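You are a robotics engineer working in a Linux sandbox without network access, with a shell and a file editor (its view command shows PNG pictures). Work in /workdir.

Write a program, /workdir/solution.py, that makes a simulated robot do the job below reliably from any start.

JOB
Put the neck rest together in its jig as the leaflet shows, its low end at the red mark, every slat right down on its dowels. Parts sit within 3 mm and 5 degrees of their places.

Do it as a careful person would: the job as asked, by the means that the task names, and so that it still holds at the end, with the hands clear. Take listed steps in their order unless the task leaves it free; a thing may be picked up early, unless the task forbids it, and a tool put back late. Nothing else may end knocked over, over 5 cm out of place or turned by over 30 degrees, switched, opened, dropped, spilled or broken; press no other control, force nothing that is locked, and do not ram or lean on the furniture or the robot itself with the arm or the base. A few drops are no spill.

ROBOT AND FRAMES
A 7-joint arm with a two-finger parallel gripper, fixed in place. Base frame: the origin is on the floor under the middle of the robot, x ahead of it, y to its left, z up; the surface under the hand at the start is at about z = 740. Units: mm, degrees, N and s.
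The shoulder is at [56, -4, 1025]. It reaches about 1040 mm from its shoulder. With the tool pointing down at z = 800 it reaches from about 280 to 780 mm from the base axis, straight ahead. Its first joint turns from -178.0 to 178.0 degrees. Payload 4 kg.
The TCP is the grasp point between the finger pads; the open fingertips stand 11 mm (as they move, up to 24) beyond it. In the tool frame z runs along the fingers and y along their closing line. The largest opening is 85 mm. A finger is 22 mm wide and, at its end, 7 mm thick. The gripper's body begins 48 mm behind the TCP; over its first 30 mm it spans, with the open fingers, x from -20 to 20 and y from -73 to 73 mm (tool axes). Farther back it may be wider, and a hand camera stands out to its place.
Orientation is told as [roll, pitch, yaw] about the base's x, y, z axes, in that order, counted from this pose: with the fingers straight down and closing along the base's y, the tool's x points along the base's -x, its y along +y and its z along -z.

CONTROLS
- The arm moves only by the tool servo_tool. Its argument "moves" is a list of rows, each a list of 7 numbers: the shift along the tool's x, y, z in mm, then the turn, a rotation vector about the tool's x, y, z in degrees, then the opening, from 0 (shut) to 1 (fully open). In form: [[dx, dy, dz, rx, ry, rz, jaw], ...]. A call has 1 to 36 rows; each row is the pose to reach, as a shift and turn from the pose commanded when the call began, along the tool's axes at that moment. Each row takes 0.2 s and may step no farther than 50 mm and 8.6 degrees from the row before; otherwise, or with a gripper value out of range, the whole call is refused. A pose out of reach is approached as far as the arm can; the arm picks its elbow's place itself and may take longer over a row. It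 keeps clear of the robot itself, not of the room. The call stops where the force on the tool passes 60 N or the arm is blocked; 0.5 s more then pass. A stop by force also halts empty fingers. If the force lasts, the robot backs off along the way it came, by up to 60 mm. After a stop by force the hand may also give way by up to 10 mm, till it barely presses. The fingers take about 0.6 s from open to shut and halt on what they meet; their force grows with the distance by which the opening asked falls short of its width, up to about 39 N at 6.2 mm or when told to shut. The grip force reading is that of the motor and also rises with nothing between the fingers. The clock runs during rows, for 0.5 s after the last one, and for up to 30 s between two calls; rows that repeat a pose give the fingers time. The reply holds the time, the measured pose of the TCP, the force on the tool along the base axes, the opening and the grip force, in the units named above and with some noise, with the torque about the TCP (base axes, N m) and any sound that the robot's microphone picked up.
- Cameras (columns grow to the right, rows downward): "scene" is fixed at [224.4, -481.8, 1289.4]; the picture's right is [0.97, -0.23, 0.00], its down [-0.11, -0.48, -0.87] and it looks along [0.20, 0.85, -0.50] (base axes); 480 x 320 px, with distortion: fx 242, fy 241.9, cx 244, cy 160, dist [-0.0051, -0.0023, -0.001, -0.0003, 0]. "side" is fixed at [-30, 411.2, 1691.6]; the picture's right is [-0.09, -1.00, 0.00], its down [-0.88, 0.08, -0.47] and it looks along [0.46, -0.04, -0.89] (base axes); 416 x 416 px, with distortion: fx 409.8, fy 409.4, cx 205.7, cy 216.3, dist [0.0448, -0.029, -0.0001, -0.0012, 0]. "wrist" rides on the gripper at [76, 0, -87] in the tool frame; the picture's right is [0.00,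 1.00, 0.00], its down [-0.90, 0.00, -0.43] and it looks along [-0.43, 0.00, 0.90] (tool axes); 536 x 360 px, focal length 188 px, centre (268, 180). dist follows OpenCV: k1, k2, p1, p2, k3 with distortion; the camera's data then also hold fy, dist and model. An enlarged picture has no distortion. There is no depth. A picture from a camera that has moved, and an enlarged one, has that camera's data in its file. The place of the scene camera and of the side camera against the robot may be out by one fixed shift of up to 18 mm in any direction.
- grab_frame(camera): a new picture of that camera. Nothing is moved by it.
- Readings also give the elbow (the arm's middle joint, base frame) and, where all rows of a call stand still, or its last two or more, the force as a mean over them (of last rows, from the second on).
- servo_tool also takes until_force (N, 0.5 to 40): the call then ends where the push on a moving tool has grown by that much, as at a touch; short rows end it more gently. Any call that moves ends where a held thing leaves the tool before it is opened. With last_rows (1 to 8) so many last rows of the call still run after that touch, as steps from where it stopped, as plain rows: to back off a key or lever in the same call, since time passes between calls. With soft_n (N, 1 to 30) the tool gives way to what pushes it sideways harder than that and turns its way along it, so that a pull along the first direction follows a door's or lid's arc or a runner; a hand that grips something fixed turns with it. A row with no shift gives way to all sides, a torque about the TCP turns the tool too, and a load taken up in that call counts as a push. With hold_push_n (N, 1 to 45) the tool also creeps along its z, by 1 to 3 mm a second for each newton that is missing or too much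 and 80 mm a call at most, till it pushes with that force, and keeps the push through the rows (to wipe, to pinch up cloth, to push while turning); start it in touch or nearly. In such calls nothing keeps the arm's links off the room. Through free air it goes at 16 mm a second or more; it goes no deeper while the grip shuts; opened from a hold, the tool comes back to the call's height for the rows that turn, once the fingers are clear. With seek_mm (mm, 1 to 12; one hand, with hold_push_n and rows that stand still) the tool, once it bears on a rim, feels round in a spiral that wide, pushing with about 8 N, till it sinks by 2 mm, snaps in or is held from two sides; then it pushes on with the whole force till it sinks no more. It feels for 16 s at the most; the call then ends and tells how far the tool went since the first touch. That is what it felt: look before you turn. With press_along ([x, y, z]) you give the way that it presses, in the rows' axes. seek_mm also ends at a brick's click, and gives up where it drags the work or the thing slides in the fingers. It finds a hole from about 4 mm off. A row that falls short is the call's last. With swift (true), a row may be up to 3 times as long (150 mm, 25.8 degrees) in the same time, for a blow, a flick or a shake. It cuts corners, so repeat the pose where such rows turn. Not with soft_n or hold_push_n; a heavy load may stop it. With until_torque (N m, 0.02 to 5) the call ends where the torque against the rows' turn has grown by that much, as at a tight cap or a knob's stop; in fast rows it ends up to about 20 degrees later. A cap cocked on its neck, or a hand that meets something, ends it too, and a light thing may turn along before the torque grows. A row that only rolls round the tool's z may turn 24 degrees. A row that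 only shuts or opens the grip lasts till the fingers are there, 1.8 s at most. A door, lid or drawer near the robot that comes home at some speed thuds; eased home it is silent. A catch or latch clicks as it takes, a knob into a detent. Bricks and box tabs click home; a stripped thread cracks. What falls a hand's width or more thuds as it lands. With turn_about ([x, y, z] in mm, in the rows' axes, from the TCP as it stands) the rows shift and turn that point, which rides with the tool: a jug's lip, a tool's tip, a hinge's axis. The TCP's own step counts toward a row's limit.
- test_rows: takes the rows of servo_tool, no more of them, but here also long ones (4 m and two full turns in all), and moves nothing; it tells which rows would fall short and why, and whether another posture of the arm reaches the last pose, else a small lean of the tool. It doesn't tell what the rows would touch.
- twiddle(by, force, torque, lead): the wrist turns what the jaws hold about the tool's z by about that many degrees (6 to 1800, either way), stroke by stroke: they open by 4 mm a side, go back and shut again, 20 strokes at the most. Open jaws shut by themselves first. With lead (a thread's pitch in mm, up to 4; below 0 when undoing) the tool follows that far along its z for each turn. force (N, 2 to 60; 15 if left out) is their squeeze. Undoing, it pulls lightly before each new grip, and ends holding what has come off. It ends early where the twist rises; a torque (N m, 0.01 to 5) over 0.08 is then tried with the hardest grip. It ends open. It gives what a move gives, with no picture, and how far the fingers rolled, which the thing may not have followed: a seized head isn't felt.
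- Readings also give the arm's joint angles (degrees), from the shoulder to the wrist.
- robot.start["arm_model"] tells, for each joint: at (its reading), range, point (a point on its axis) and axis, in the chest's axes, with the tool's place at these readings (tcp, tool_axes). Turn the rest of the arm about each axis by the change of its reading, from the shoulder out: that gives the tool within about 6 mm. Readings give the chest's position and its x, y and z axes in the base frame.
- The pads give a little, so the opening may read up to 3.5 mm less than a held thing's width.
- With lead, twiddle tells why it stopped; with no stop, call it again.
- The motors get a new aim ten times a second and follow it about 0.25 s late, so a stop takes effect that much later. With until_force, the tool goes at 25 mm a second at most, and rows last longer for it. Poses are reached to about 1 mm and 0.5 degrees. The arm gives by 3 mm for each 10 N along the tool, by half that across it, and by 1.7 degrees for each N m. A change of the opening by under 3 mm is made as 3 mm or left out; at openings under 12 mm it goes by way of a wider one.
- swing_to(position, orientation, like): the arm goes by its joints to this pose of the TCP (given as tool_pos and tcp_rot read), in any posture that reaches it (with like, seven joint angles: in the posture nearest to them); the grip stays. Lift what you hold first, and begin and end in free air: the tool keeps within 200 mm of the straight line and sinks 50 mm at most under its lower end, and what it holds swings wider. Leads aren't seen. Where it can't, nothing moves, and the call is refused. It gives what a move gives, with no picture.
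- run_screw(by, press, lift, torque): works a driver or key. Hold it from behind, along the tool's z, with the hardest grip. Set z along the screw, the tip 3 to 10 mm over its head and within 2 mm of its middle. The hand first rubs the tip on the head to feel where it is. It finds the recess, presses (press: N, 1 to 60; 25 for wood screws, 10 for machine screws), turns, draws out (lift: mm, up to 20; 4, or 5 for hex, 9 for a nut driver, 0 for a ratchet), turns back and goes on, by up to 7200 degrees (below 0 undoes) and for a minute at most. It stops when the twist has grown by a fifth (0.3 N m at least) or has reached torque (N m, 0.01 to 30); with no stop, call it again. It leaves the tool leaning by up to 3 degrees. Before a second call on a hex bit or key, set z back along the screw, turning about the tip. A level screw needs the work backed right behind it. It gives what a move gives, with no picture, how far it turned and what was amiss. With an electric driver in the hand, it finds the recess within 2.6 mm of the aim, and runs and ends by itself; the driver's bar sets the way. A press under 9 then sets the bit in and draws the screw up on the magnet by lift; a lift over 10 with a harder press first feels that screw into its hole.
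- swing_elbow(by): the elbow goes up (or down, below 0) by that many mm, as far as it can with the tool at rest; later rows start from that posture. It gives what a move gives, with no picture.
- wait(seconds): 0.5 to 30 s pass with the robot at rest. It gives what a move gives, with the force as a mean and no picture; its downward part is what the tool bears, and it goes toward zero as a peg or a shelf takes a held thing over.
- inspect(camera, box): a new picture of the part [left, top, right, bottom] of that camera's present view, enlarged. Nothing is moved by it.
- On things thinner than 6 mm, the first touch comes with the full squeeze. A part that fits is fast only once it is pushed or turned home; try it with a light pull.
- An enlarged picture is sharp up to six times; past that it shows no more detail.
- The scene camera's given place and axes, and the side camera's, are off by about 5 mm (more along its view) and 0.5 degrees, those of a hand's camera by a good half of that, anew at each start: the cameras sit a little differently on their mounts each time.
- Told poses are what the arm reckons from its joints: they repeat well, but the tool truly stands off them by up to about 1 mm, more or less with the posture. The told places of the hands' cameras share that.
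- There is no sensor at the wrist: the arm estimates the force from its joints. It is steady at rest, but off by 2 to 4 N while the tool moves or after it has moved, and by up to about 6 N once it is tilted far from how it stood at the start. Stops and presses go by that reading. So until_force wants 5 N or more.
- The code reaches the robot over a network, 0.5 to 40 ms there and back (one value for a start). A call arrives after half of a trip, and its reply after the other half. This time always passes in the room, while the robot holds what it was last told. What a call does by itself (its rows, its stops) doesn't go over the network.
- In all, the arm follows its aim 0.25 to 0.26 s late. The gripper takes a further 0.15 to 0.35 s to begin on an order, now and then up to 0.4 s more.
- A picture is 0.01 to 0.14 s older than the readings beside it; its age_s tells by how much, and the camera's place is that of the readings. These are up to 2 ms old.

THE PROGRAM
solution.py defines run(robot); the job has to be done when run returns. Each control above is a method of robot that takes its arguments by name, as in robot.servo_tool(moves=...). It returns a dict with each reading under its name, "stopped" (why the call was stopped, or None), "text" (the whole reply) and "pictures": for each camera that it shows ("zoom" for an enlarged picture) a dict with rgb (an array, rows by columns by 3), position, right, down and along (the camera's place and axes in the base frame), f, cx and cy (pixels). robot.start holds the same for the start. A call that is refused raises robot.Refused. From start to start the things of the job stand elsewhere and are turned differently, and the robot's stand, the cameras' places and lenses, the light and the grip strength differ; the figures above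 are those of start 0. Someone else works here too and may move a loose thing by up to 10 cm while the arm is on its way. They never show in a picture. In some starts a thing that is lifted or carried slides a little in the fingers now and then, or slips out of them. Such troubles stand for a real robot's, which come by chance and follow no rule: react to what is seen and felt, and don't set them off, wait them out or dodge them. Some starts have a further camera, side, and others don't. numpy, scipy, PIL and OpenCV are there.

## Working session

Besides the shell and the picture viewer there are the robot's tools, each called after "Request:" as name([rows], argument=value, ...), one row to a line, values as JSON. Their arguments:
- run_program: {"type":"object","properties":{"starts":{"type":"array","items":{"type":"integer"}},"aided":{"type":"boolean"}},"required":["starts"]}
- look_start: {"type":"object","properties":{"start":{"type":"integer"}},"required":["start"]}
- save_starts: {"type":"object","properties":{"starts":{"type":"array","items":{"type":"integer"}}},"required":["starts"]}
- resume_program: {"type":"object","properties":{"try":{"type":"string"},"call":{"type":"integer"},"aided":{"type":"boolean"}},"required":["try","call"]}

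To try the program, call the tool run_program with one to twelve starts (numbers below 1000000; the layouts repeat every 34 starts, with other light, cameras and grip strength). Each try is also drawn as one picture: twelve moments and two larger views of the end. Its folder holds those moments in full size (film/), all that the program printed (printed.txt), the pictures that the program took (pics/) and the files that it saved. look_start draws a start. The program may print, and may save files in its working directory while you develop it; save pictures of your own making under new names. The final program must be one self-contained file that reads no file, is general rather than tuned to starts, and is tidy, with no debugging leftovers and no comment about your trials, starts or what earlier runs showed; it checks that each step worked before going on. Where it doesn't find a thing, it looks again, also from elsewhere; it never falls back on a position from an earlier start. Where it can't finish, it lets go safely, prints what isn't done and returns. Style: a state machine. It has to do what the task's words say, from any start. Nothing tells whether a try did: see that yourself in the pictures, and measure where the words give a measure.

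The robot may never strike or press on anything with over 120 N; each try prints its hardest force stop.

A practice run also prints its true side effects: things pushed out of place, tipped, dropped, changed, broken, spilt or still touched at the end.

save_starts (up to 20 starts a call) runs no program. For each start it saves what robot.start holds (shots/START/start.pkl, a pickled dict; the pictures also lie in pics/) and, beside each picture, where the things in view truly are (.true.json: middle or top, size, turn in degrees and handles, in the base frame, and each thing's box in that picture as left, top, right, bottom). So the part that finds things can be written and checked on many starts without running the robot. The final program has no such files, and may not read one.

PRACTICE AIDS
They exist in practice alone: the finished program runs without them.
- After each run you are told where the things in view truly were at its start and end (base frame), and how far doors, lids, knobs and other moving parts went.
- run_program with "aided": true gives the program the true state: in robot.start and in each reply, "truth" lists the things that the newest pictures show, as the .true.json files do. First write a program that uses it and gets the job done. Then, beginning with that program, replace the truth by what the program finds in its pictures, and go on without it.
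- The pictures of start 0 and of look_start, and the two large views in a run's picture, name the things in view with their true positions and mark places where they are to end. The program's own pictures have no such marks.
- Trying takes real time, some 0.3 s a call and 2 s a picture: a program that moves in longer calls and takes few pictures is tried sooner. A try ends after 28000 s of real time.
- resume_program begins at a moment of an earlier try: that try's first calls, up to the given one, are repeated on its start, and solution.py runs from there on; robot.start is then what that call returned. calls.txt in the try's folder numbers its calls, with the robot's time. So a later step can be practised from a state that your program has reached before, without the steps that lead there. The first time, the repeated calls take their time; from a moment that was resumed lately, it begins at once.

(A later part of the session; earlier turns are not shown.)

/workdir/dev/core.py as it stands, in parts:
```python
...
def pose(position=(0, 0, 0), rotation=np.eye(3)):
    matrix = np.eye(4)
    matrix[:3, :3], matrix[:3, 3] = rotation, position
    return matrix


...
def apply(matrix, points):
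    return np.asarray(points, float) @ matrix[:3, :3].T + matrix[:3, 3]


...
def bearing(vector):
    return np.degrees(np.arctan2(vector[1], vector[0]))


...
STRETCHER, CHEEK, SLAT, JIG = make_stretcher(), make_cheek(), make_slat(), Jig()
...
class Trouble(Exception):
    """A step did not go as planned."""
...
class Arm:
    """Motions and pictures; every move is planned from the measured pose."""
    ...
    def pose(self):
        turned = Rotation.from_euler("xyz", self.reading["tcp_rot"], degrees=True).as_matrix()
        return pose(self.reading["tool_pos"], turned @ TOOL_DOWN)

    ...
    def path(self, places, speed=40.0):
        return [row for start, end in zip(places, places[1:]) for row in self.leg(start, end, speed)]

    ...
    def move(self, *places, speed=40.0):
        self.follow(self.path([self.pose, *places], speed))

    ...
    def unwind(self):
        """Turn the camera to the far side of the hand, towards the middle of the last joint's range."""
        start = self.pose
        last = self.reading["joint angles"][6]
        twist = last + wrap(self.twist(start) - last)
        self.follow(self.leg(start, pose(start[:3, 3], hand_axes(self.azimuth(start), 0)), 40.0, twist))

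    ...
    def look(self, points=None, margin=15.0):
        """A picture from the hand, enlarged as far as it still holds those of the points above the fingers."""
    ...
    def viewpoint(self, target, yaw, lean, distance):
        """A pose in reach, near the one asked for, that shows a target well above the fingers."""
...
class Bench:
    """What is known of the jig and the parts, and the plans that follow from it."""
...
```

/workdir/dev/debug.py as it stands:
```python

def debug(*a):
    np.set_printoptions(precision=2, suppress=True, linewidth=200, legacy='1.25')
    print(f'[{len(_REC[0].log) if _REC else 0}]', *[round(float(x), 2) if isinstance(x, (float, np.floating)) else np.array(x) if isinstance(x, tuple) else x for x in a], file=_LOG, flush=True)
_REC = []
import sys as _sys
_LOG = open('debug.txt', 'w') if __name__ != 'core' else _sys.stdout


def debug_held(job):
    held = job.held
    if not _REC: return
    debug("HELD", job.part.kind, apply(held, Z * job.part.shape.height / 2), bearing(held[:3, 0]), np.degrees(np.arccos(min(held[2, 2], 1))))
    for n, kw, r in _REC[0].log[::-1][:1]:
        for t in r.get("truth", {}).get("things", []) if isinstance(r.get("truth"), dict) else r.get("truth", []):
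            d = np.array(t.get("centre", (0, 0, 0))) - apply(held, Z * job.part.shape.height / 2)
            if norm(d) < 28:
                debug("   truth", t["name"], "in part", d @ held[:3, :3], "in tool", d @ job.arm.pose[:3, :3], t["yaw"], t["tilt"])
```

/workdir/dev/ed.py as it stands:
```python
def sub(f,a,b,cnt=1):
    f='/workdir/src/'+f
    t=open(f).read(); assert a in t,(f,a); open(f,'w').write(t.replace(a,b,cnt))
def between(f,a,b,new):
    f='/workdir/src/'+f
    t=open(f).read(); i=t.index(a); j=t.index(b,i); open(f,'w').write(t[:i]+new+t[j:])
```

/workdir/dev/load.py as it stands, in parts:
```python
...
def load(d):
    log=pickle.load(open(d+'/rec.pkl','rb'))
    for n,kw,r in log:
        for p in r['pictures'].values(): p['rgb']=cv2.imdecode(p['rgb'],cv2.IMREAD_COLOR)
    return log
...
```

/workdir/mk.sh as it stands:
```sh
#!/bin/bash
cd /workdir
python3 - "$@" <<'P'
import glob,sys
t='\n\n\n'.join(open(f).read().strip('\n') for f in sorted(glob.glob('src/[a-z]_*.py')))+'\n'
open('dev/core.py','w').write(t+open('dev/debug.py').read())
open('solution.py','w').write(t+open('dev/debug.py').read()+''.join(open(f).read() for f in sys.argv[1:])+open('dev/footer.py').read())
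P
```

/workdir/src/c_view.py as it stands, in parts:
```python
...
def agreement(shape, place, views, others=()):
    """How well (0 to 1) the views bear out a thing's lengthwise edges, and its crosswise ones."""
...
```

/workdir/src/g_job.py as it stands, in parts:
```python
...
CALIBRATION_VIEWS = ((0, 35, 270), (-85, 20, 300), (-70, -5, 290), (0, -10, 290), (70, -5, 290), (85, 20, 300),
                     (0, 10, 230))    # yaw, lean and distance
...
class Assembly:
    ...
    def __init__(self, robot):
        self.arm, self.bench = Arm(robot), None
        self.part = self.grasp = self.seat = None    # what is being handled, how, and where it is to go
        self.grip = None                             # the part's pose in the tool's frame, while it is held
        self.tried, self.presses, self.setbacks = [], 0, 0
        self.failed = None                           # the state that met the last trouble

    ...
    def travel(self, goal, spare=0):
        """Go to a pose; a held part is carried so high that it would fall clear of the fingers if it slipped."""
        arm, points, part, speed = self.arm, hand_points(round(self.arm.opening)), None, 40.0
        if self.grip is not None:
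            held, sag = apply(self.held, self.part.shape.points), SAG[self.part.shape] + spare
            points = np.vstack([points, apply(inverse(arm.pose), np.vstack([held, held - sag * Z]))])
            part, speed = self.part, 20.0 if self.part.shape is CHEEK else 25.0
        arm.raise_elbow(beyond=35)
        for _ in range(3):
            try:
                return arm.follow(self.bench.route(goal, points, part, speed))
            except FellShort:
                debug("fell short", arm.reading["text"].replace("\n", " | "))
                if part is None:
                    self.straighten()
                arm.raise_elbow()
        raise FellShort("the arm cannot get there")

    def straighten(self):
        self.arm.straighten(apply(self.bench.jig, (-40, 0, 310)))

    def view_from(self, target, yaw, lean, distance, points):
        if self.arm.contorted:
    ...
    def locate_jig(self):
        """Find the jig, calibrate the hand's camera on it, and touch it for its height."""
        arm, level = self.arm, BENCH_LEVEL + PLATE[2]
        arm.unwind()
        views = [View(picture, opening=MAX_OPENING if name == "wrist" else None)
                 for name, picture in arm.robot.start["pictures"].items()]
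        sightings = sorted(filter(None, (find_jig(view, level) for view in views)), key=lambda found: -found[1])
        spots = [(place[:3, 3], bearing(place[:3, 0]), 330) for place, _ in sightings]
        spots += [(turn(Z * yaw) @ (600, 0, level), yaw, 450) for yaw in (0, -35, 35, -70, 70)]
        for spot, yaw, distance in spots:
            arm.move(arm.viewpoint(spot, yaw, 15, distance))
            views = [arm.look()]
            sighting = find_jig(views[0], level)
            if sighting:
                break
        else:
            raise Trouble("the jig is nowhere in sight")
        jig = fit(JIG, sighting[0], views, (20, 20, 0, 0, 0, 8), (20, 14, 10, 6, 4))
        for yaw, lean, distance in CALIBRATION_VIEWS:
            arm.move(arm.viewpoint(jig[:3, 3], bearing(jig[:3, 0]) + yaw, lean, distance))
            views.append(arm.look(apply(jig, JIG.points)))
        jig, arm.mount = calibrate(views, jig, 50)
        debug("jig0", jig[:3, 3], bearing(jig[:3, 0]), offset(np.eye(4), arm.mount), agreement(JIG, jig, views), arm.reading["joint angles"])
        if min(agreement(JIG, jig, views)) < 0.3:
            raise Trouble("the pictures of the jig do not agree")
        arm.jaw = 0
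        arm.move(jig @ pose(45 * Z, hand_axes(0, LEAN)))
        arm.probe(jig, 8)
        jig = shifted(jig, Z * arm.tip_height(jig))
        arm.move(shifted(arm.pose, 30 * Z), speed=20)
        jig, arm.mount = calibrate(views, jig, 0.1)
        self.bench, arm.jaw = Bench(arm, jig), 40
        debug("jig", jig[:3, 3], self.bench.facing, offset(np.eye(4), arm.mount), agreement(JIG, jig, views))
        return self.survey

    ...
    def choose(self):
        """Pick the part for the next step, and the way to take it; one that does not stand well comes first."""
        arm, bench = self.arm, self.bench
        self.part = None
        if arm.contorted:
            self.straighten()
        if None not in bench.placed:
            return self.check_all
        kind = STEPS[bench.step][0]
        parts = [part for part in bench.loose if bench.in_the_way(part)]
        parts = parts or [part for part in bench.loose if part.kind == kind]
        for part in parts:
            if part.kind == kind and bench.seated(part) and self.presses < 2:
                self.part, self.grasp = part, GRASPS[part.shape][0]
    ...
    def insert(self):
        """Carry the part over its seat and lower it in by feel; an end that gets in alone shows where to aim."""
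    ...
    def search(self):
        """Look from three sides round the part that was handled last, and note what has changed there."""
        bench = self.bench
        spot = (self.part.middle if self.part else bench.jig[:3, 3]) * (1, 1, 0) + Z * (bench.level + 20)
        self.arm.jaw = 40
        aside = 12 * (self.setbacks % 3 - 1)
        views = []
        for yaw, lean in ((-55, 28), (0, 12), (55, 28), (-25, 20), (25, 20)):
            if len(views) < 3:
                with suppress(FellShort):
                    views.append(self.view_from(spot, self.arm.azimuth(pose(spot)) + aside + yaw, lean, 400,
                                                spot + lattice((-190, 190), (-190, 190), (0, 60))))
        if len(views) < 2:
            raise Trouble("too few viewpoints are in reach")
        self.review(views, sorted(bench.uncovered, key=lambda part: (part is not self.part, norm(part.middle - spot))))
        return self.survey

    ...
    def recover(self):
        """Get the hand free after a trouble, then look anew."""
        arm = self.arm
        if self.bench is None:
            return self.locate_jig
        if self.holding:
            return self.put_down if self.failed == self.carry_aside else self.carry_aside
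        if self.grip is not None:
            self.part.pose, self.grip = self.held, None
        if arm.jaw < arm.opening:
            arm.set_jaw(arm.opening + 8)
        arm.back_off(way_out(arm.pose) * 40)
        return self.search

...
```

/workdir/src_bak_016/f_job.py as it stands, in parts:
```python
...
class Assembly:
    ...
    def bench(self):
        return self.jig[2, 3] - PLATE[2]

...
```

View /workdir/runs/045_start220/film.png

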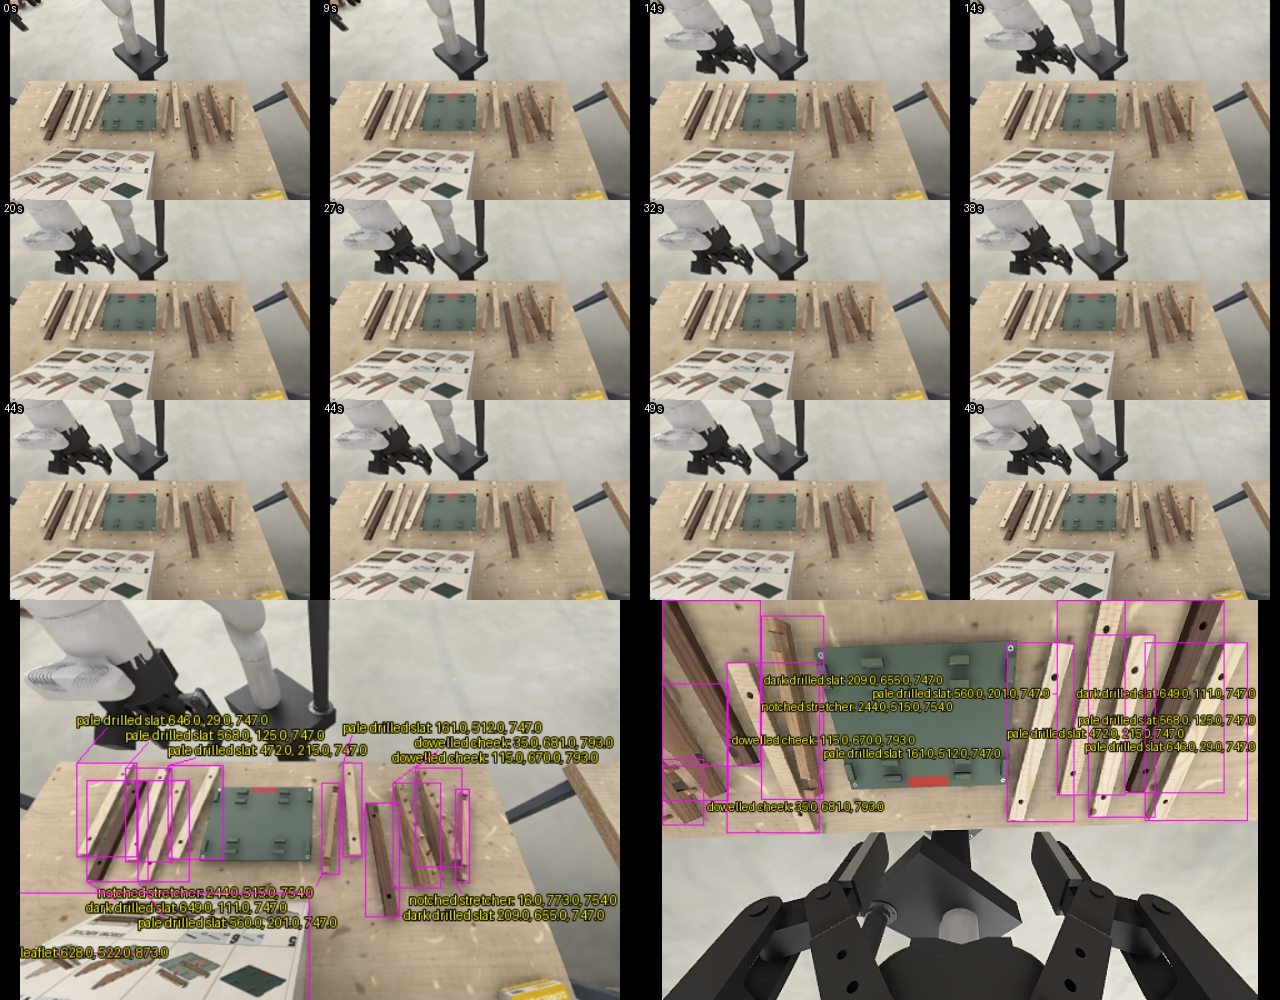

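```bash
cd /workdir; ./mk.sh
```

```text
(no output)
```

Request:
run_program(starts=[220], aided=true)

```text
start 220: the program ran to its end; ended at 52 s after 36 calls; force stops 0; side effects: none; picture: runs/047_start220/film.png
truly, at the start (base frame, mm): notched stretcher middle [244.0, 515.0, 754.0], turned -142.0 degrees; notched stretcher middle [16.0, 773.0, 754.0], turned 28.0 degrees; dowelled cheek middle [115.0, 670.0, 793.0], turned -42.0 degrees; dowelled cheek middle [35.0, 681.0, 793.0], turned -46.0 degrees; pale drilled slat middle [472.0, 215.0, 747.0], turned 36.0 degrees; dark drilled slat middle [649.0, 111.0, 747.0], turned 43.0 degrees; pale drilled slat middle [560.0, 201.0, 747.0], turned 44.0 degrees; pale drilled slat middle [568.0, 125.0, 747.0], turned 47.0 degrees; pale drilled slat middle [161.0, 512.0, 747.0], turned 46.0 degrees; dark drilled slat middle [209.0, 655.0, 747.0], turned 49.0 degrees; pale drilled slat middle [646.0, 29.0, 747.0], turned 44.0 degrees
truly, at the end (base frame, mm): notched stretcher middle [244.0, 515.0, 754.0], turned -142.0 degrees; notched stretcher middle [16.0, 773.0, 754.0], turned 28.0 degrees; dowelled cheek middle [115.0, 670.0, 793.0], turned -42.0 degrees; dowelled cheek middle [35.0, 681.0, 793.0], turned -46.0 degrees; pale drilled slat middle [472.0, 215.0, 747.0], turned 36.0 degrees; dark drilled slat middle [649.0, 111.0, 747.0], turned 43.0 degrees; pale drilled slat middle [560.0, 201.0, 747.0], turned 44.0 degrees; pale drilled slat middle [568.0, 125.0, 747.0], turned 47.0 degrees; pale drilled slat middle [161.0, 512.0, 747.0], turned 46.0 degrees; dark drilled slat middle [209.0, 655.0, 747.0], turned 49.0 degrees; pale drilled slat middle [646.0,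 29.0, 747.0], turned 44.0 degrees; leaflet middle [628.0, 522.0, 873.0], turned -47.0 degrees
In state 'locate_jig': a move fell short
In state 'locate_jig': a move fell short
In state 'locate_jig': a move fell short
In state 'locate_jig': a move fell short
In state 'locate_jig': a move fell short
In state 'locate_jig': a move fell short
In state 'locate_jig': a move fell short
In state 'locate_jig': a move fell short
In state 'locate_jig': a move fell short
In state 'locate_jig': a move fell short
In state 'locate_jig': a move fell short
In state 'locate_jig': a move fell short
In state 'locate_jig': a move fell short
In state 'locate_jig': a move fell short
In state 'locate_jig': a move fell short
In state 'locate_jig': a move fell short
In state 'locate_jig': a move fell short
Not done: part 1 (stretcher), part 2 (stretcher), part 3 (cheek), part 4 (cheek), part 5 (pale), part 6 (dark), part 7 (pale), part 8 (pale), part 9 (pale), part 10 (dark), part 11 (pale)
```

```bash
cd /workdir; python3 - <<'P'
import pickle,glob,numpy as np
log=pickle.load(open(glob.glob('runs/047*/rec.pkl')[0],'rb'))
print(log[0][2]['arm_model'])
for i,(n,kw,r) in enumerate(log[:9]):
    print(i,n,len(kw.get('moves',[])),r['tool_pos'],r['tcp_rot'],r['joint angles'],r['elbow'],r.get('stopped'))
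print(log[3][2]['text'])
P
```

```text
{'at': [127.16, -42.83, 78.72, 86.84, 42.64, 99.88, 136.66], 'range': [[-175.0, 175.0], [-126.0, 126.0], [-175.0, 175.0], [2.0, 145.0], [-175.0, 175.0], [-117.0, 117.0], [-175.0, 175.0]], 'point': [[60.0, 0.0, -128.4], [64.3, 3.2, 0.0], [155.8, -106.9, 154.3], [238.4, -217.9, 312.8], [384.0, -74.2, 353.2], [459.7, -2.5, 371.5], [459.9, -2.3, 204.0]], 'axis': [[0.0, 0.0, 1.0], [-0.7969, -0.6041, 0.0], [-0.4107, 0.5418, -0.7334], [-0.5903, 0.455, 0.6667], [-0.7165, -0.6758, -0.1731], [-0.6861, 0.7275, -0.0007], [-0.0016, -0.0005, 1.0]], 'slides': [False, False, False, False, False, False, False], 'tcp': [460.1, -2.2, 62.0], 'tool_axes': [[-1.0, 0.0003, -0.0016], [0.0003, 1.0, 0.0005], [0.0016, 0.0005, -1.0]]}
0 start 0 [460.0, -2.1, 1086.8] [0.0, -0.1, 0.0] [127.2, -42.8, 78.7, 86.8, 42.6, 99.9, 136.7] [238.0, -218.1, 1338.1] None
1 servo_tool 18 [460.3, -2.1, 1086.8] [0.1, 0.2, -97.1] [126.6, -24.4, 104.6, 86.9, 23.4, 86.7, 60.8] [170.9, -127.1, 1411.1] None
2 servo_tool 19 [459.8, -2.1, 1086.7] [0.1, -0.3, 179.7] [138.2, -16.3, 128.2, 86.3, 12.9, 83.9, -10.6] [154.9, -63.9, 1430.0] None
3 servo_tool 15 [367.9, 295.9, 1006.8] [1.0, -0.5, -141.4] [175.4, -45.2, 90.8, 92.8, 45.6, 88.6, -48.2] [354.1, -12.0, 1326.0] None
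4 servo_tool 4 [367.8, 296.2, 1006.8] [0.1, -0.3, -136.1] [174.6, -46.3, 89.1, 93.2, 46.2, 88.7, -43.6] [360.0, -17.2, 1319.9] None
5 servo_tool 4 [366.2, 301.6, 1005.6] [0.0, -0.2, -136.0] [175.4, -43.3, 93.5, 92.9, 43.2, 85.7, -40.8] [343.9, -9.9, 1334.9] None
6 servo_tool 3 [366.2, 301.4, 1005.7] [0.0, 0.3, -135.5] [175.0, -43.2, 93.0, 93.4, 43.5, 85.2, -40.6] [342.9, -13.0, 1336.1] None
7 servo_tool 4 [365.8, 302.3, 1005.7] [0.0, 0.3, -135.4] [175.2, -44.1, 92.0, 93.4, 44.4, 86.0, -41.6] [347.8, -12.0, 1331.1] None
8 servo_tool 3 [366.1, 302.8, 1006.1] [0.0, 0.3, -135.5] [175.4, -46.2, 89.3, 93.2, 46.5, 88.1, -43.6] [359.0, -12.1, 1320.1] None
time: 12.0
tool_pos: [367.9, 295.9, 1006.8]
tcp_rot: [1.0, -0.5, -141.4]
contact_force: [0.7, -0.8, -0.1]
moment: [0.09, 0.08, 0.08]
gripper_width: 85.3
grasp_force: 0.1
joint angles: [175.4, -45.2, 90.8, 92.8, 45.6, 88.6, -48.2]
elbow: [354.1, -12.0, 1326.0]
out of reach, approached as far as the arm can: row 11 (row 11: joint 1 at its end (1 is at the shoulder); short by 22.0 mm and 3.0 degrees)
joints allow a turn about the tool's z of: [130.0, -220.0]
chest position: [0.0, 0.0, 1024.6]
chest axes: [[1.0, 0.0, 0.0], [0.0, 1.0, 0.0], [0.0, 0.0, 1.0]]
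```

```bash
cd /workdir; python3 - <<'P'
import pickle,glob,numpy as np,re
seen={}
for f in glob.glob('shots/*/start.pkl'):
    s=pickle.load(open(f,'rb')); seen[int(f.split('/')[1])]=(s['tool_pos'],s['tcp_rot'],s['joint angles'])
for k in sorted(seen): print(k,*seen[k])
P
grep -h "straightened" runs/03[0-4]*/debug.txt | cut -c1-120 | head -40
```

```text
0 [417.6, 75.2, 1087.0] [0.1, -0.1, 0.0] [-43.5, 23.1, -79.3, 89.5, 22.7, 86.1, 143.5]
1 [389.5, 287.7, 1042.9] [0.0, 0.0, -0.1] [34.8, 18.6, -8.6, 84.8, 2.8, 76.8, 136.3]
2 [98.6, 449.2, 1003.4] [0.0, 0.0, 0.0] [82.3, 21.6, -3.7, 87.7, 1.5, 70.8, 93.7]
3 [450.9, 164.4, 1027.1] [0.1, -0.1, 0.0] [-9.4, 23.2, -46.6, 88.7, 17.2, 75.5, 140.8]
4 [438.3, 101.0, 1080.5] [0.0, -0.1, 0.0] [-32.3, 23.8, -69.9, 86.2, 22.4, 85.4, 142.2]
5 [459.9, 3.6, 1056.8] [0.0, 0.0, -0.1] [-48.1, 43.6, -95.7, 88.3, 43.6, 95.1, 135.0]
6 [212.2, 408.0, 1051.8] [0.0, 0.0, 0.0] [69.5, 17.7, 0.2, 84.2, 0.0, 78.2, 110.7]
7 [458.6, 291.0, 1061.6] [0.0, 0.0, 0.1] [31.4, 25.8, -7.7, 70.4, 3.4, 84.0, 141.4]
8 [377.4, -306.3, 1023.3] [0.0, 0.0, 0.0] [-41.8, 19.3, 3.3, 87.1, -1.2, 73.6, -134.7]
9 [355.0, 292.6, 1059.4] [0.0, 0.0, 0.0] [42.0, 14.9, -3.4, 86.6, 0.9, 78.5, 134.5]
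10 [424.1, 177.5, 1041.9] [-0.1, 0.1, -0.3] [-1.1, 17.7, -36.4, 90.0, 10.7, 76.1, 143.1]
11 [455.6, 61.6, 1053.5] [0.0, 0.0, 0.0] [-34.9, 24.2, -64.2, 88.8, 22.0, 80.8, 149.1]
12 [262.8, 451.4, 999.9] [0.0, 0.0, 0.0] [65.9, 27.4, 0.4, 79.1, -0.2, 73.6, 114.5]
13 [335.0, 315.0, 1035.3] [0.0, 0.0, 0.0] [46.7, 16.0, -2.6, 89.7, 0.8, 74.3, 130.6]
14 [499.5, -214.0, 1055.8] [0.0, 0.0, 0.0] [-5.6, 26.7, 34.1, 73.6, -14.7, 84.1, -141.6]
15 [288.0, -358.4, 985.3] [0.0, 0.0, 0.0] [-55.3, 19.0, 3.2, 95.0, -1.1, 66.0, -121.2]
16 [507.1, 239.7, 1056.7] [0.0, -0.1, 0.0] [13.7, 29.9, -25.9, 67.6, 12.7, 85.2, 142.3]
17 [303.1, 350.9, 1024.6] [0.1, 0.0, 0.0] [53.0, 17.5, -2.7, 89.5, 0.8, 72.9, 124.1]
18 [477.8, -258.7, 1063.5] [0.0, 0.0, 0.0] [-12.3, 26.7, 33.1, 71.7, -14.2, 85.5, -136.3]
19 [153.6, 402.8, 1039.0] [0.0, -0.1, 0.1] [77.3, 15.1, 0.7, 90.1, -0.1, 74.8, 103.5]
20 [347.8, 301.1, 1037.5] [0.2, -0.1, 0.0] [44.9, 15.5, -1.5, 89.9, 0.4, 74.4, 133.5]
21 [309.5, 296.5, 1036.6] [0.0, -0.1, 0.0] [44.7, 12.0, -6.2, 94.8, 1.4, 73.2, 128.8]
22 [445.4, 74.9, 1039.0] [-0.1, -0.1, 0.1] [-32.9, 22.7, -62.1, 92.4, 20.6, 77.3, 148.1]
23 [512.1, -4.6, 1018.6] [0.0, -0.1, -0.1] [-42.4, 49.0, -89.2, 84.1, 49.2, 93.2, 137.3]
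24 [376.7, 386.6, 984.3] [0.0, 0.0, 0.0] [55.1, 28.6, 7.4, 80.2, -3.7, 71.5, 132.6]
25 [497.5, -218.9, 1058.4] [0.0, 0.0, -0.1] [-6.2, 26.7, 34.3, 73.0, -14.7, 84.6, -141.1]
26 [225.2, 436.3, 1034.4] [0.0, -0.1, 0.0] [69.3, 22.3, 0.2, 80.5, 0.0, 77.1, 110.9]
27 [52.6, 448.1, 1021.8] [0.0, 0.0, 0.0] [90.5, 20.3, -0.4, 85.9, 0.2, 73.7, 89.1]
28 [375.7, 188.9, 1087.9] [-0.1, 0.0, 0.1] [-1.5, 10.8, -39.2, 89.3, 6.9, 82.3, 141.9]
29 [446.3, 109.9, 1045.8] [0.0, 0.0, 0.0] [-27.5, 24.7, -63.8, 89.7, 22.4, 79.7, 141.7]
30 [219.7, 371.9, 989.3] [-0.1, 0.0, 0.1] [66.1, 16.4, -0.6, 98.0, 0.2, 65.7, 113.3]
31 [479.4, 256.1, 1017.3] [0.0, 0.0, 0.0] [15.6, 28.7, -26.0, 76.9, 12.5, 77.2, 138.5]
32 [269.9, 337.8, 1064.0] [0.0, 0.0, 0.0] [57.2, 12.3, -1.0, 89.1, 0.2, 78.5, 121.8]
33 [448.1, 237.5, 1041.7] [0.0, 0.0, 0.0] [13.0, 23.1, -27.7, 81.0, 10.8, 78.5, 139.0]
[123] straightened [49.2, 25.4, -1.1, 70.7, 0.5, 83.7, -0.1] None
[27] straightened [-18.3, 11.1, -3.9, 91.1, 0.6, 77.6, -0.6] None
[40] straightened [41.5, 27.4, 15.7, 68.3, -7.4, 85.3, 5.6] None
[119] straightened [49.0, 25.7, -1.2, 70.4, 0.4, 84.1, -0.1] None
```

Request:
save_starts(starts=[300,301,302,303,304,305,306,307,308,309,310,311,312,313,314,315,316,317,318,319])

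```text
shots/300: start.pkl, pics/000_scene.true.json, pics/000_wrist.true.json, pics/000_side.true.json
shots/301: start.pkl, pics/000_scene.true.json, pics/000_wrist.true.json, pics/000_side.true.json
shots/302: start.pkl, pics/000_scene.true.json, pics/000_wrist.true.json, pics/000_side.true.json
shots/303: start.pkl, pics/000_scene.true.json, pics/000_wrist.true.json, pics/000_side.true.json
shots/304: start.pkl, pics/000_scene.true.json, pics/000_wrist.true.json, pics/000_side.true.json
shots/305: start.pkl, pics/000_scene.true.json, pics/000_wrist.true.json, pics/000_side.true.json
shots/306: start.pkl, pics/000_scene.true.json, pics/000_wrist.true.json, pics/000_side.true.json
shots/307: start.pkl, pics/000_scene.true.json, pics/000_wrist.true.json, pics/000_side.true.json
shots/308: start.pkl, pics/000_scene.true.json, pics/000_wrist.true.json, pics/000_side.true.json
shots/309: start.pkl, pics/000_scene.true.json, pics/000_wrist.true.json, pics/000_side.true.json
shots/310: start.pkl, pics/000_scene.true.json, pics/000_wrist.true.json, pics/000_side.true.json
shots/311: start.pkl, pics/000_scene.true.json, pics/000_wrist.true.json, pics/000_side.true.json
shots/312: start.pkl, pics/000_scene.true.json, pics/000_wrist.true.json, pics/000_side.true.json
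shots/313: start.pkl, pics/000_scene.true.json, pics/000_wrist.true.json, pics/000_side.true.json
shots/314: start.pkl, pics/000_scene.true.json, pics/000_wrist.true.json, pics/000_side.true.json
shots/315: start.pkl, pics/000_scene.true.json, pics/000_wrist.true.json, pics/000_side.true.json
shots/316: start.pkl, pics/000_scene.true.json, pics/000_wrist.true.json, pics/000_side.true.json
shots/317: start.pkl, pics/000_scene.true.json, pics/000_wrist.true.json, pics/000_side.true.json
shots/318: start.pkl, pics/000_scene.true.json, pics/000_wrist.true.json, pics/000_side.true.json
shots/319: start.pkl, pics/000_scene.true.json, pics/000_wrist.true.json, pics/000_side.true.json
```

Request:
save_starts(starts=[320,321,322,323,324,325,326,327,328,329,330,331,332,333,334,335,336,337,338,339])

```text
shots/320: start.pkl, pics/000_scene.true.json, pics/000_wrist.true.json, pics/000_side.true.json
shots/321: start.pkl, pics/000_scene.true.json, pics/000_wrist.true.json, pics/000_side.true.json
shots/322: start.pkl, pics/000_scene.true.json, pics/000_wrist.true.json, pics/000_side.true.json
shots/323: start.pkl, pics/000_scene.true.json, pics/000_wrist.true.json, pics/000_side.true.json
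shots/324: start.pkl, pics/000_scene.true.json, pics/000_wrist.true.json, pics/000_side.true.json
shots/325: start.pkl, pics/000_scene.true.json, pics/000_wrist.true.json, pics/000_side.true.json
shots/326: start.pkl, pics/000_scene.true.json, pics/000_wrist.true.json, pics/000_side.true.json
shots/327: start.pkl, pics/000_scene.true.json, pics/000_wrist.true.json, pics/000_side.true.json
shots/328: start.pkl, pics/000_scene.true.json, pics/000_wrist.true.json, pics/000_side.true.json
shots/329: start.pkl, pics/000_scene.true.json, pics/000_wrist.true.json, pics/000_side.true.json
shots/330: start.pkl, pics/000_scene.true.json, pics/000_wrist.true.json, pics/000_side.true.json
shots/331: start.pkl, pics/000_scene.true.json, pics/000_wrist.true.json, pics/000_side.true.json
shots/332: start.pkl, pics/000_scene.true.json, pics/000_wrist.true.json, pics/000_side.true.json
shots/333: start.pkl, pics/000_scene.true.json, pics/000_wrist.true.json, pics/000_side.true.json
shots/334: start.pkl, pics/000_scene.true.json, pics/000_wrist.true.json, pics/000_side.true.json
shots/335: start.pkl, pics/000_scene.true.json, pics/000_wrist.true.json, pics/000_side.true.json
shots/336: start.pkl, pics/000_scene.true.json, pics/000_wrist.true.json, pics/000_side.true.json
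shots/337: start.pkl, pics/000_scene.true.json, pics/000_wrist.true.json, pics/000_side.true.json
shots/338: start.pkl, pics/000_scene.true.json, pics/000_wrist.true.json, pics/000_side.true.json
shots/339: start.pkl, pics/000_scene.true.json, pics/000_wrist.true.json, pics/000_side.true.json
```

Request:
save_starts(starts=[340,341,342,343,344,345,346,347,348,349,350,351,352,353,354,355,356,357,358,359])

```text
shots/340: start.pkl, pics/000_scene.true.json, pics/000_wrist.true.json, pics/000_side.true.json
shots/341: start.pkl, pics/000_scene.true.json, pics/000_wrist.true.json, pics/000_side.true.json
shots/342: start.pkl, pics/000_scene.true.json, pics/000_wrist.true.json, pics/000_side.true.json
shots/343: start.pkl, pics/000_scene.true.json, pics/000_wrist.true.json, pics/000_side.true.json
shots/344: start.pkl, pics/000_scene.true.json, pics/000_wrist.true.json, pics/000_side.true.json
shots/345: start.pkl, pics/000_scene.true.json, pics/000_wrist.true.json, pics/000_side.true.json
shots/346: start.pkl, pics/000_scene.true.json, pics/000_wrist.true.json, pics/000_side.true.json
shots/347: start.pkl, pics/000_scene.true.json, pics/000_wrist.true.json, pics/000_side.true.json
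shots/348: start.pkl, pics/000_scene.true.json, pics/000_wrist.true.json, pics/000_side.true.json
shots/349: start.pkl, pics/000_scene.true.json, pics/000_wrist.true.json, pics/000_side.true.json
shots/350: start.pkl, pics/000_scene.true.json, pics/000_wrist.true.json, pics/000_side.true.json
shots/351: start.pkl, pics/000_scene.true.json, pics/000_wrist.true.json, pics/000_side.true.json
shots/352: start.pkl, pics/000_scene.true.json, pics/000_wrist.true.json, pics/000_side.true.json
shots/353: start.pkl, pics/000_scene.true.json, pics/000_wrist.true.json, pics/000_side.true.json
shots/354: start.pkl, pics/000_scene.true.json, pics/000_wrist.true.json, pics/000_side.true.json
shots/355: start.pkl, pics/000_scene.true.json, pics/000_wrist.true.json, pics/000_side.true.json
shots/356: start.pkl, pics/000_scene.true.json, pics/000_wrist.true.json, pics/000_side.true.json
shots/357: start.pkl, pics/000_scene.true.json, pics/000_wrist.true.json, pics/000_side.true.json
shots/358: start.pkl, pics/000_scene.true.json, pics/000_wrist.true.json, pics/000_side.true.json
shots/359: start.pkl, pics/000_scene.true.json, pics/000_wrist.true.json, pics/000_side.true.json
```

Request:
save_starts(starts=[360,361,362,363,364,365,366,367,368,369,370,371,372,373,374,375,376,377,378,379])

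```text
shots/360: start.pkl, pics/000_scene.true.json, pics/000_wrist.true.json, pics/000_side.true.json
shots/361: start.pkl, pics/000_scene.true.json, pics/000_wrist.true.json, pics/000_side.true.json
shots/362: start.pkl, pics/000_scene.true.json, pics/000_wrist.true.json, pics/000_side.true.json
shots/363: start.pkl, pics/000_scene.true.json, pics/000_wrist.true.json, pics/000_side.true.json
shots/364: start.pkl, pics/000_scene.true.json, pics/000_wrist.true.json, pics/000_side.true.json
shots/365: start.pkl, pics/000_scene.true.json, pics/000_wrist.true.json, pics/000_side.true.json
shots/366: start.pkl, pics/000_scene.true.json, pics/000_wrist.true.json, pics/000_side.true.json
shots/367: start.pkl, pics/000_scene.true.json, pics/000_wrist.true.json, pics/000_side.true.json
shots/368: start.pkl, pics/000_scene.true.json, pics/000_wrist.true.json, pics/000_side.true.json
shots/369: start.pkl, pics/000_scene.true.json, pics/000_wrist.true.json, pics/000_side.true.json
shots/370: start.pkl, pics/000_scene.true.json, pics/000_wrist.true.json, pics/000_side.true.json
shots/371: start.pkl, pics/000_scene.true.json, pics/000_wrist.true.json, pics/000_side.true.json
shots/372: start.pkl, pics/000_scene.true.json, pics/000_wrist.true.json, pics/000_side.true.json
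shots/373: start.pkl, pics/000_scene.true.json, pics/000_wrist.true.json, pics/000_side.true.json
shots/374: start.pkl, pics/000_scene.true.json, pics/000_wrist.true.json, pics/000_side.true.json
shots/375: start.pkl, pics/000_scene.true.json, pics/000_wrist.true.json, pics/000_side.true.json
shots/376: start.pkl, pics/000_scene.true.json, pics/000_wrist.true.json, pics/000_side.true.json
shots/377: start.pkl, pics/000_scene.true.json, pics/000_wrist.true.json, pics/000_side.true.json
shots/378: start.pkl, pics/000_scene.true.json, pics/000_wrist.true.json, pics/000_side.true.json
shots/379: start.pkl, pics/000_scene.true.json, pics/000_wrist.true.json, pics/000_side.true.json
```

Request:
save_starts(starts=[380,381,382,383,384,385,386,387,388,389,390,391,392,393,394,395,396,397,398,399])

```text
shots/380: start.pkl, pics/000_scene.true.json, pics/000_wrist.true.json, pics/000_side.true.json
shots/381: start.pkl, pics/000_scene.true.json, pics/000_wrist.true.json, pics/000_side.true.json
shots/382: start.pkl, pics/000_scene.true.json, pics/000_wrist.true.json, pics/000_side.true.json
shots/383: start.pkl, pics/000_scene.true.json, pics/000_wrist.true.json, pics/000_side.true.json
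shots/384: start.pkl, pics/000_scene.true.json, pics/000_wrist.true.json, pics/000_side.true.json
shots/385: start.pkl, pics/000_scene.true.json, pics/000_wrist.true.json, pics/000_side.true.json
shots/386: start.pkl, pics/000_scene.true.json, pics/000_wrist.true.json, pics/000_side.true.json
shots/387: start.pkl, pics/000_scene.true.json, pics/000_wrist.true.json, pics/000_side.true.json
shots/388: start.pkl, pics/000_scene.true.json, pics/000_wrist.true.json, pics/000_side.true.json
shots/389: start.pkl, pics/000_scene.true.json, pics/000_wrist.true.json, pics/000_side.true.json
shots/390: start.pkl, pics/000_scene.true.json, pics/000_wrist.true.json, pics/000_side.true.json
shots/391: start.pkl, pics/000_scene.true.json, pics/000_wrist.true.json, pics/000_side.true.json
shots/392: start.pkl, pics/000_scene.true.json, pics/000_wrist.true.json, pics/000_side.true.json
shots/393: start.pkl, pics/000_scene.true.json, pics/000_wrist.true.json, pics/000_side.true.json
shots/394: start.pkl, pics/000_scene.true.json, pics/000_wrist.true.json, pics/000_side.true.json
shots/395: start.pkl, pics/000_scene.true.json, pics/000_wrist.true.json, pics/000_side.true.json
shots/396: start.pkl, pics/000_scene.true.json, pics/000_wrist.true.json, pics/000_side.true.json
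shots/397: start.pkl, pics/000_scene.true.json, pics/000_wrist.true.json, pics/000_side.true.json
shots/398: start.pkl, pics/000_scene.true.json, pics/000_wrist.true.json, pics/000_side.true.json
shots/399: start.pkl, pics/000_scene.true.json, pics/000_wrist.true.json, pics/000_side.true.json
```

```bash
cd /workdir; python3 - <<'P'
import pickle,glob,numpy as np,re,json
seen={}
for f in glob.glob('shots/*/start.pkl'):
    s=pickle.load(open(f,'rb')); seen[int(f.split('/')[1])]=(s['tool_pos'],s['tcp_rot'],s['joint angles'],s['chest position'])
A=np.array([v[0]+v[2]+v[3] for v in seen.values()]); np.set_printoptions(suppress=True,linewidth=200)
print(A.min(0)); print(A.max(0)); r=np.hypot(A[:,0],A[:,1]); print(r.min(),r.max())
for k in sorted(seen):
    a=seen[k][2]
    if a[1]<5 or abs(a[2])>75 or abs(a[4])>60 or a[5]<30 or abs(a[6])>160 or abs(a[0])>95: print(k,k%34,*seen[k][:3])
P
```

```text
[  52.6 -413.   982.   -66.5  -48.2  -95.7   66.9  -40.    63.9 -156.3   -0.3   -0.3 1024.6]
[ 552.5  455.4 1091.2  125.9   49.    86.3  101.1   49.2  100.3  154.2    0.3    0.3 1025. ]
376.6095192636532 560.8979408056335
0 0 [417.6, 75.2, 1087.0] [0.1, -0.1, 0.0] [-43.5, 23.1, -79.3, 89.5, 22.7, 86.1, 143.5]
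5 5 [459.9, 3.6, 1056.8] [0.0, 0.0, -0.1] [-48.1, 43.6, -95.7, 88.3, 43.6, 95.1, 135.0]
23 23 [512.1, -4.6, 1018.6] [0.0, -0.1, -0.1] [-42.4, 49.0, -89.2, 84.1, 49.2, 93.2, 137.3]
306 0 [459.7, 13.0, 1079.7] [0.0, 0.0, -0.1] [-46.9, 39.0, -92.1, 84.8, 39.2, 95.4, 138.5]
307 1 [459.9, 9.5, 1090.6] [0.2, 0.0, -0.2] [-47.4, 37.1, -90.5, 83.0, 37.2, 95.7, 141.0]
331 25 [477.5, -55.0, 997.7] [0.0, 0.0, 0.0] [42.6, 38.4, 85.7, 95.8, -38.7, 82.8, -132.3]
343 3 [479.5, -33.7, 1041.7] [0.0, 0.0, -0.1] [125.7, -48.2, 81.1, 89.9, 47.9, 96.6, 138.2]
353 13 [460.2, -2.1, 1018.4] [0.1, -0.1, 0.0] [125.9, -43.0, 86.2, 96.8, 42.9, 87.5, 136.6]
354 14 [459.2, 21.2, 1056.9] [0.0, 0.0, -0.1] [-45.5, 43.6, -95.7, 88.3, 43.6, 95.1, 132.5]
364 24 [493.2, -9.0, 989.8] [-0.1, 0.0, 0.0] [46.8, 39.9, 83.9, 94.5, -40.0, 82.7, -138.6]
377 3 [425.0, 85.9, 1090.9] [0.1, 0.0, -0.1] [-39.9, 25.3, -79.8, 87.2, 24.9, 88.1, 140.2]
385 11 [456.6, -52.9, 1085.2] [0.0, 0.0, 0.0] [120.1, -43.6, 78.1, 87.0, 43.3, 100.3, 143.3]
391 17 [460.2, -8.1, 1016.6] [0.0, -0.1, -0.1] [125.1, -43.1, 86.3, 97.1, 43.1, 87.2, 137.3]
```

```bash
cd /workdir; python3 - <<'P'
import sys; sys.path.insert(0,'dev')
from ed import *
sub('g_job.py','''        self.arm, self.bench = Arm(robot), None
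''','''        self.arm, self.bench = Arm(robot), None
        self.home = self.arm.pose[:3, 3]             # a spot in free air
''')
sub('g_job.py','''    def straighten(self):
        self.arm.straighten(apply(self.bench.jig, (-40, 0, 310)))

''','')
t=open('src/g_job.py').read()
t=t.replace('self.straighten()','self.arm.straighten(self.home)')
open('src/g_job.py','w').write(t)
sub('g_job.py','''                if part is None:
                    self.arm.straighten(self.home)''','''                if part is None:
                    arm.straighten(self.home)''')
sub('g_job.py','''        if arm.contorted:
            self.arm.straighten(self.home)''','''        if arm.contorted:
            arm.straighten(self.home)''')
sub('g_job.py','''        arm.unwind()
''','''        arm.unwind()
        if arm.contorted:
            arm.straighten(self.home)
''')
sub('g_job.py','''            arm.move(arm.viewpoint(jig[:3, 3], bearing(jig[:3, 0]) + yaw, lean, distance))
            views.append(arm.look(apply(jig, JIG.points)))
''','''            with suppress(FellShort):
                arm.move(arm.viewpoint(jig[:3, 3], bearing(jig[:3, 0]) + yaw, lean, distance))
                views.append(arm.look(apply(jig, JIG.points)))
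''')
sub('g_job.py','''        if min(agreement(JIG, jig, views)) < 0.3:
            raise Trouble("the pictures of the jig do not agree")''','''        if len(views) < len(CALIBRATION_VIEWS) or min(agreement(JIG, jig, views)) < 0.3:
            raise Trouble("too few pictures of the jig agree")''')
sub('g_job.py','''        self.bench, arm.jaw = Bench(arm, jig), 40
''','''        self.bench, self.home, arm.jaw = Bench(arm, jig), apply(jig, (-40, 0, 310)), 40
''')
sub('g_job.py','''        if self.bench is None:
            return self.locate_jig''','''        if self.bench is None:
            arm.straighten(self.home)
            return self.locate_jig''')
P
diff src_bak_040/g_job.py src/g_job.py; ./mk.sh
python3 - <<'P'
# tool path of a plain joint interpolation from the mirrored posture
import pickle,glob,numpy as np
from scipy.spatial.transform import Rotation as R
log=pickle.load(open(glob.glob('/workdir/runs/047*/rec.pkl')[0],'rb')); m=log[0][2]['arm_model']
def fk(q):
    p=np.array(m['tcp']); e=np.array(m['point'][3])
    for j in range(6,-1,-1):
        r=R.from_rotvec(np.array(m['axis'][j])*(q[j]-m['at'][j]),degrees=True); c=np.array(m['point'][j]); p=r.apply(p-c)+c
        if j<3: e=r.apply(e-c)+c
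    return (p+(0,0,1025)).round(),(e+(0,0,1025)).round()
a=np.array(log[2][2]['joint angles']); b=np.array([0,11,0,86,0,83,0])
for s in np.linspace(0,1,6): print(*fk(a+s*(b-a)))
P
```

```text
19a20
>         self.home = self.arm.pose[:3, 3]             # a spot in free air
53c54
<                     self.straighten()
---
>                     arm.straighten(self.home)
57,59d57
<     def straighten(self):
<         self.arm.straighten(apply(self.bench.jig, (-40, 0, 310)))
< 
62c60
<             self.straighten()
---
>             self.arm.straighten(self.home)
201a200,201
>         if arm.contorted:
>             arm.straighten(self.home)
217,218c217,219
<             arm.move(arm.viewpoint(jig[:3, 3], bearing(jig[:3, 0]) + yaw, lean, distance))
<             views.append(arm.look(apply(jig, JIG.points)))
---
>             with suppress(FellShort):
>                 arm.move(arm.viewpoint(jig[:3, 3], bearing(jig[:3, 0]) + yaw, lean, distance))
>                 views.append(arm.look(apply(jig, JIG.points)))
221,222c222,223
<         if min(agreement(JIG, jig, views)) < 0.3:
<             raise Trouble("the pictures of the jig do not agree")
---
>         if len(views) < len(CALIBRATION_VIEWS) or min(agreement(JIG, jig, views)) < 0.3:
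>             raise Trouble("too few pictures of the jig agree")
229c230
<         self.bench, arm.jaw = Bench(arm, jig), 40
---
>         self.bench, self.home, arm.jaw = Bench(arm, jig), apply(jig, (-40, 0, 310)), 40
256c257
<             self.straighten()
---
>             arm.straighten(self.home)
303c304
<         top = pose(apply(tool, Z * fingertip_depth(0)))
---
>         top = pose(apply(tool, HEEL))
307c308
<         arm.bear_down(top, arm.leg(arm.pose, shifted(arm.pose, shift), 6.0))
---
>         arm.bear_down(top, [arm.pose] * 8 + arm.leg(arm.pose, shifted(arm.pose, shift), 6.0))
482a484
>             arm.straighten(self.home)
[ 460.   -2. 1087.] [ 155.  -64. 1430.]
[ 449.   -9. 1141.] [  98.  -64. 1439.]
[ 440.   -4. 1170.] [  66.  -34. 1444.]
[ 440.    5. 1164.] [  70.    0. 1446.]
[ 447.    7. 1131.] [ 101.   15. 1443.]
[4.52e+02 1.00e+00 1.09e+03] [ 140.   -5. 1438.]
```

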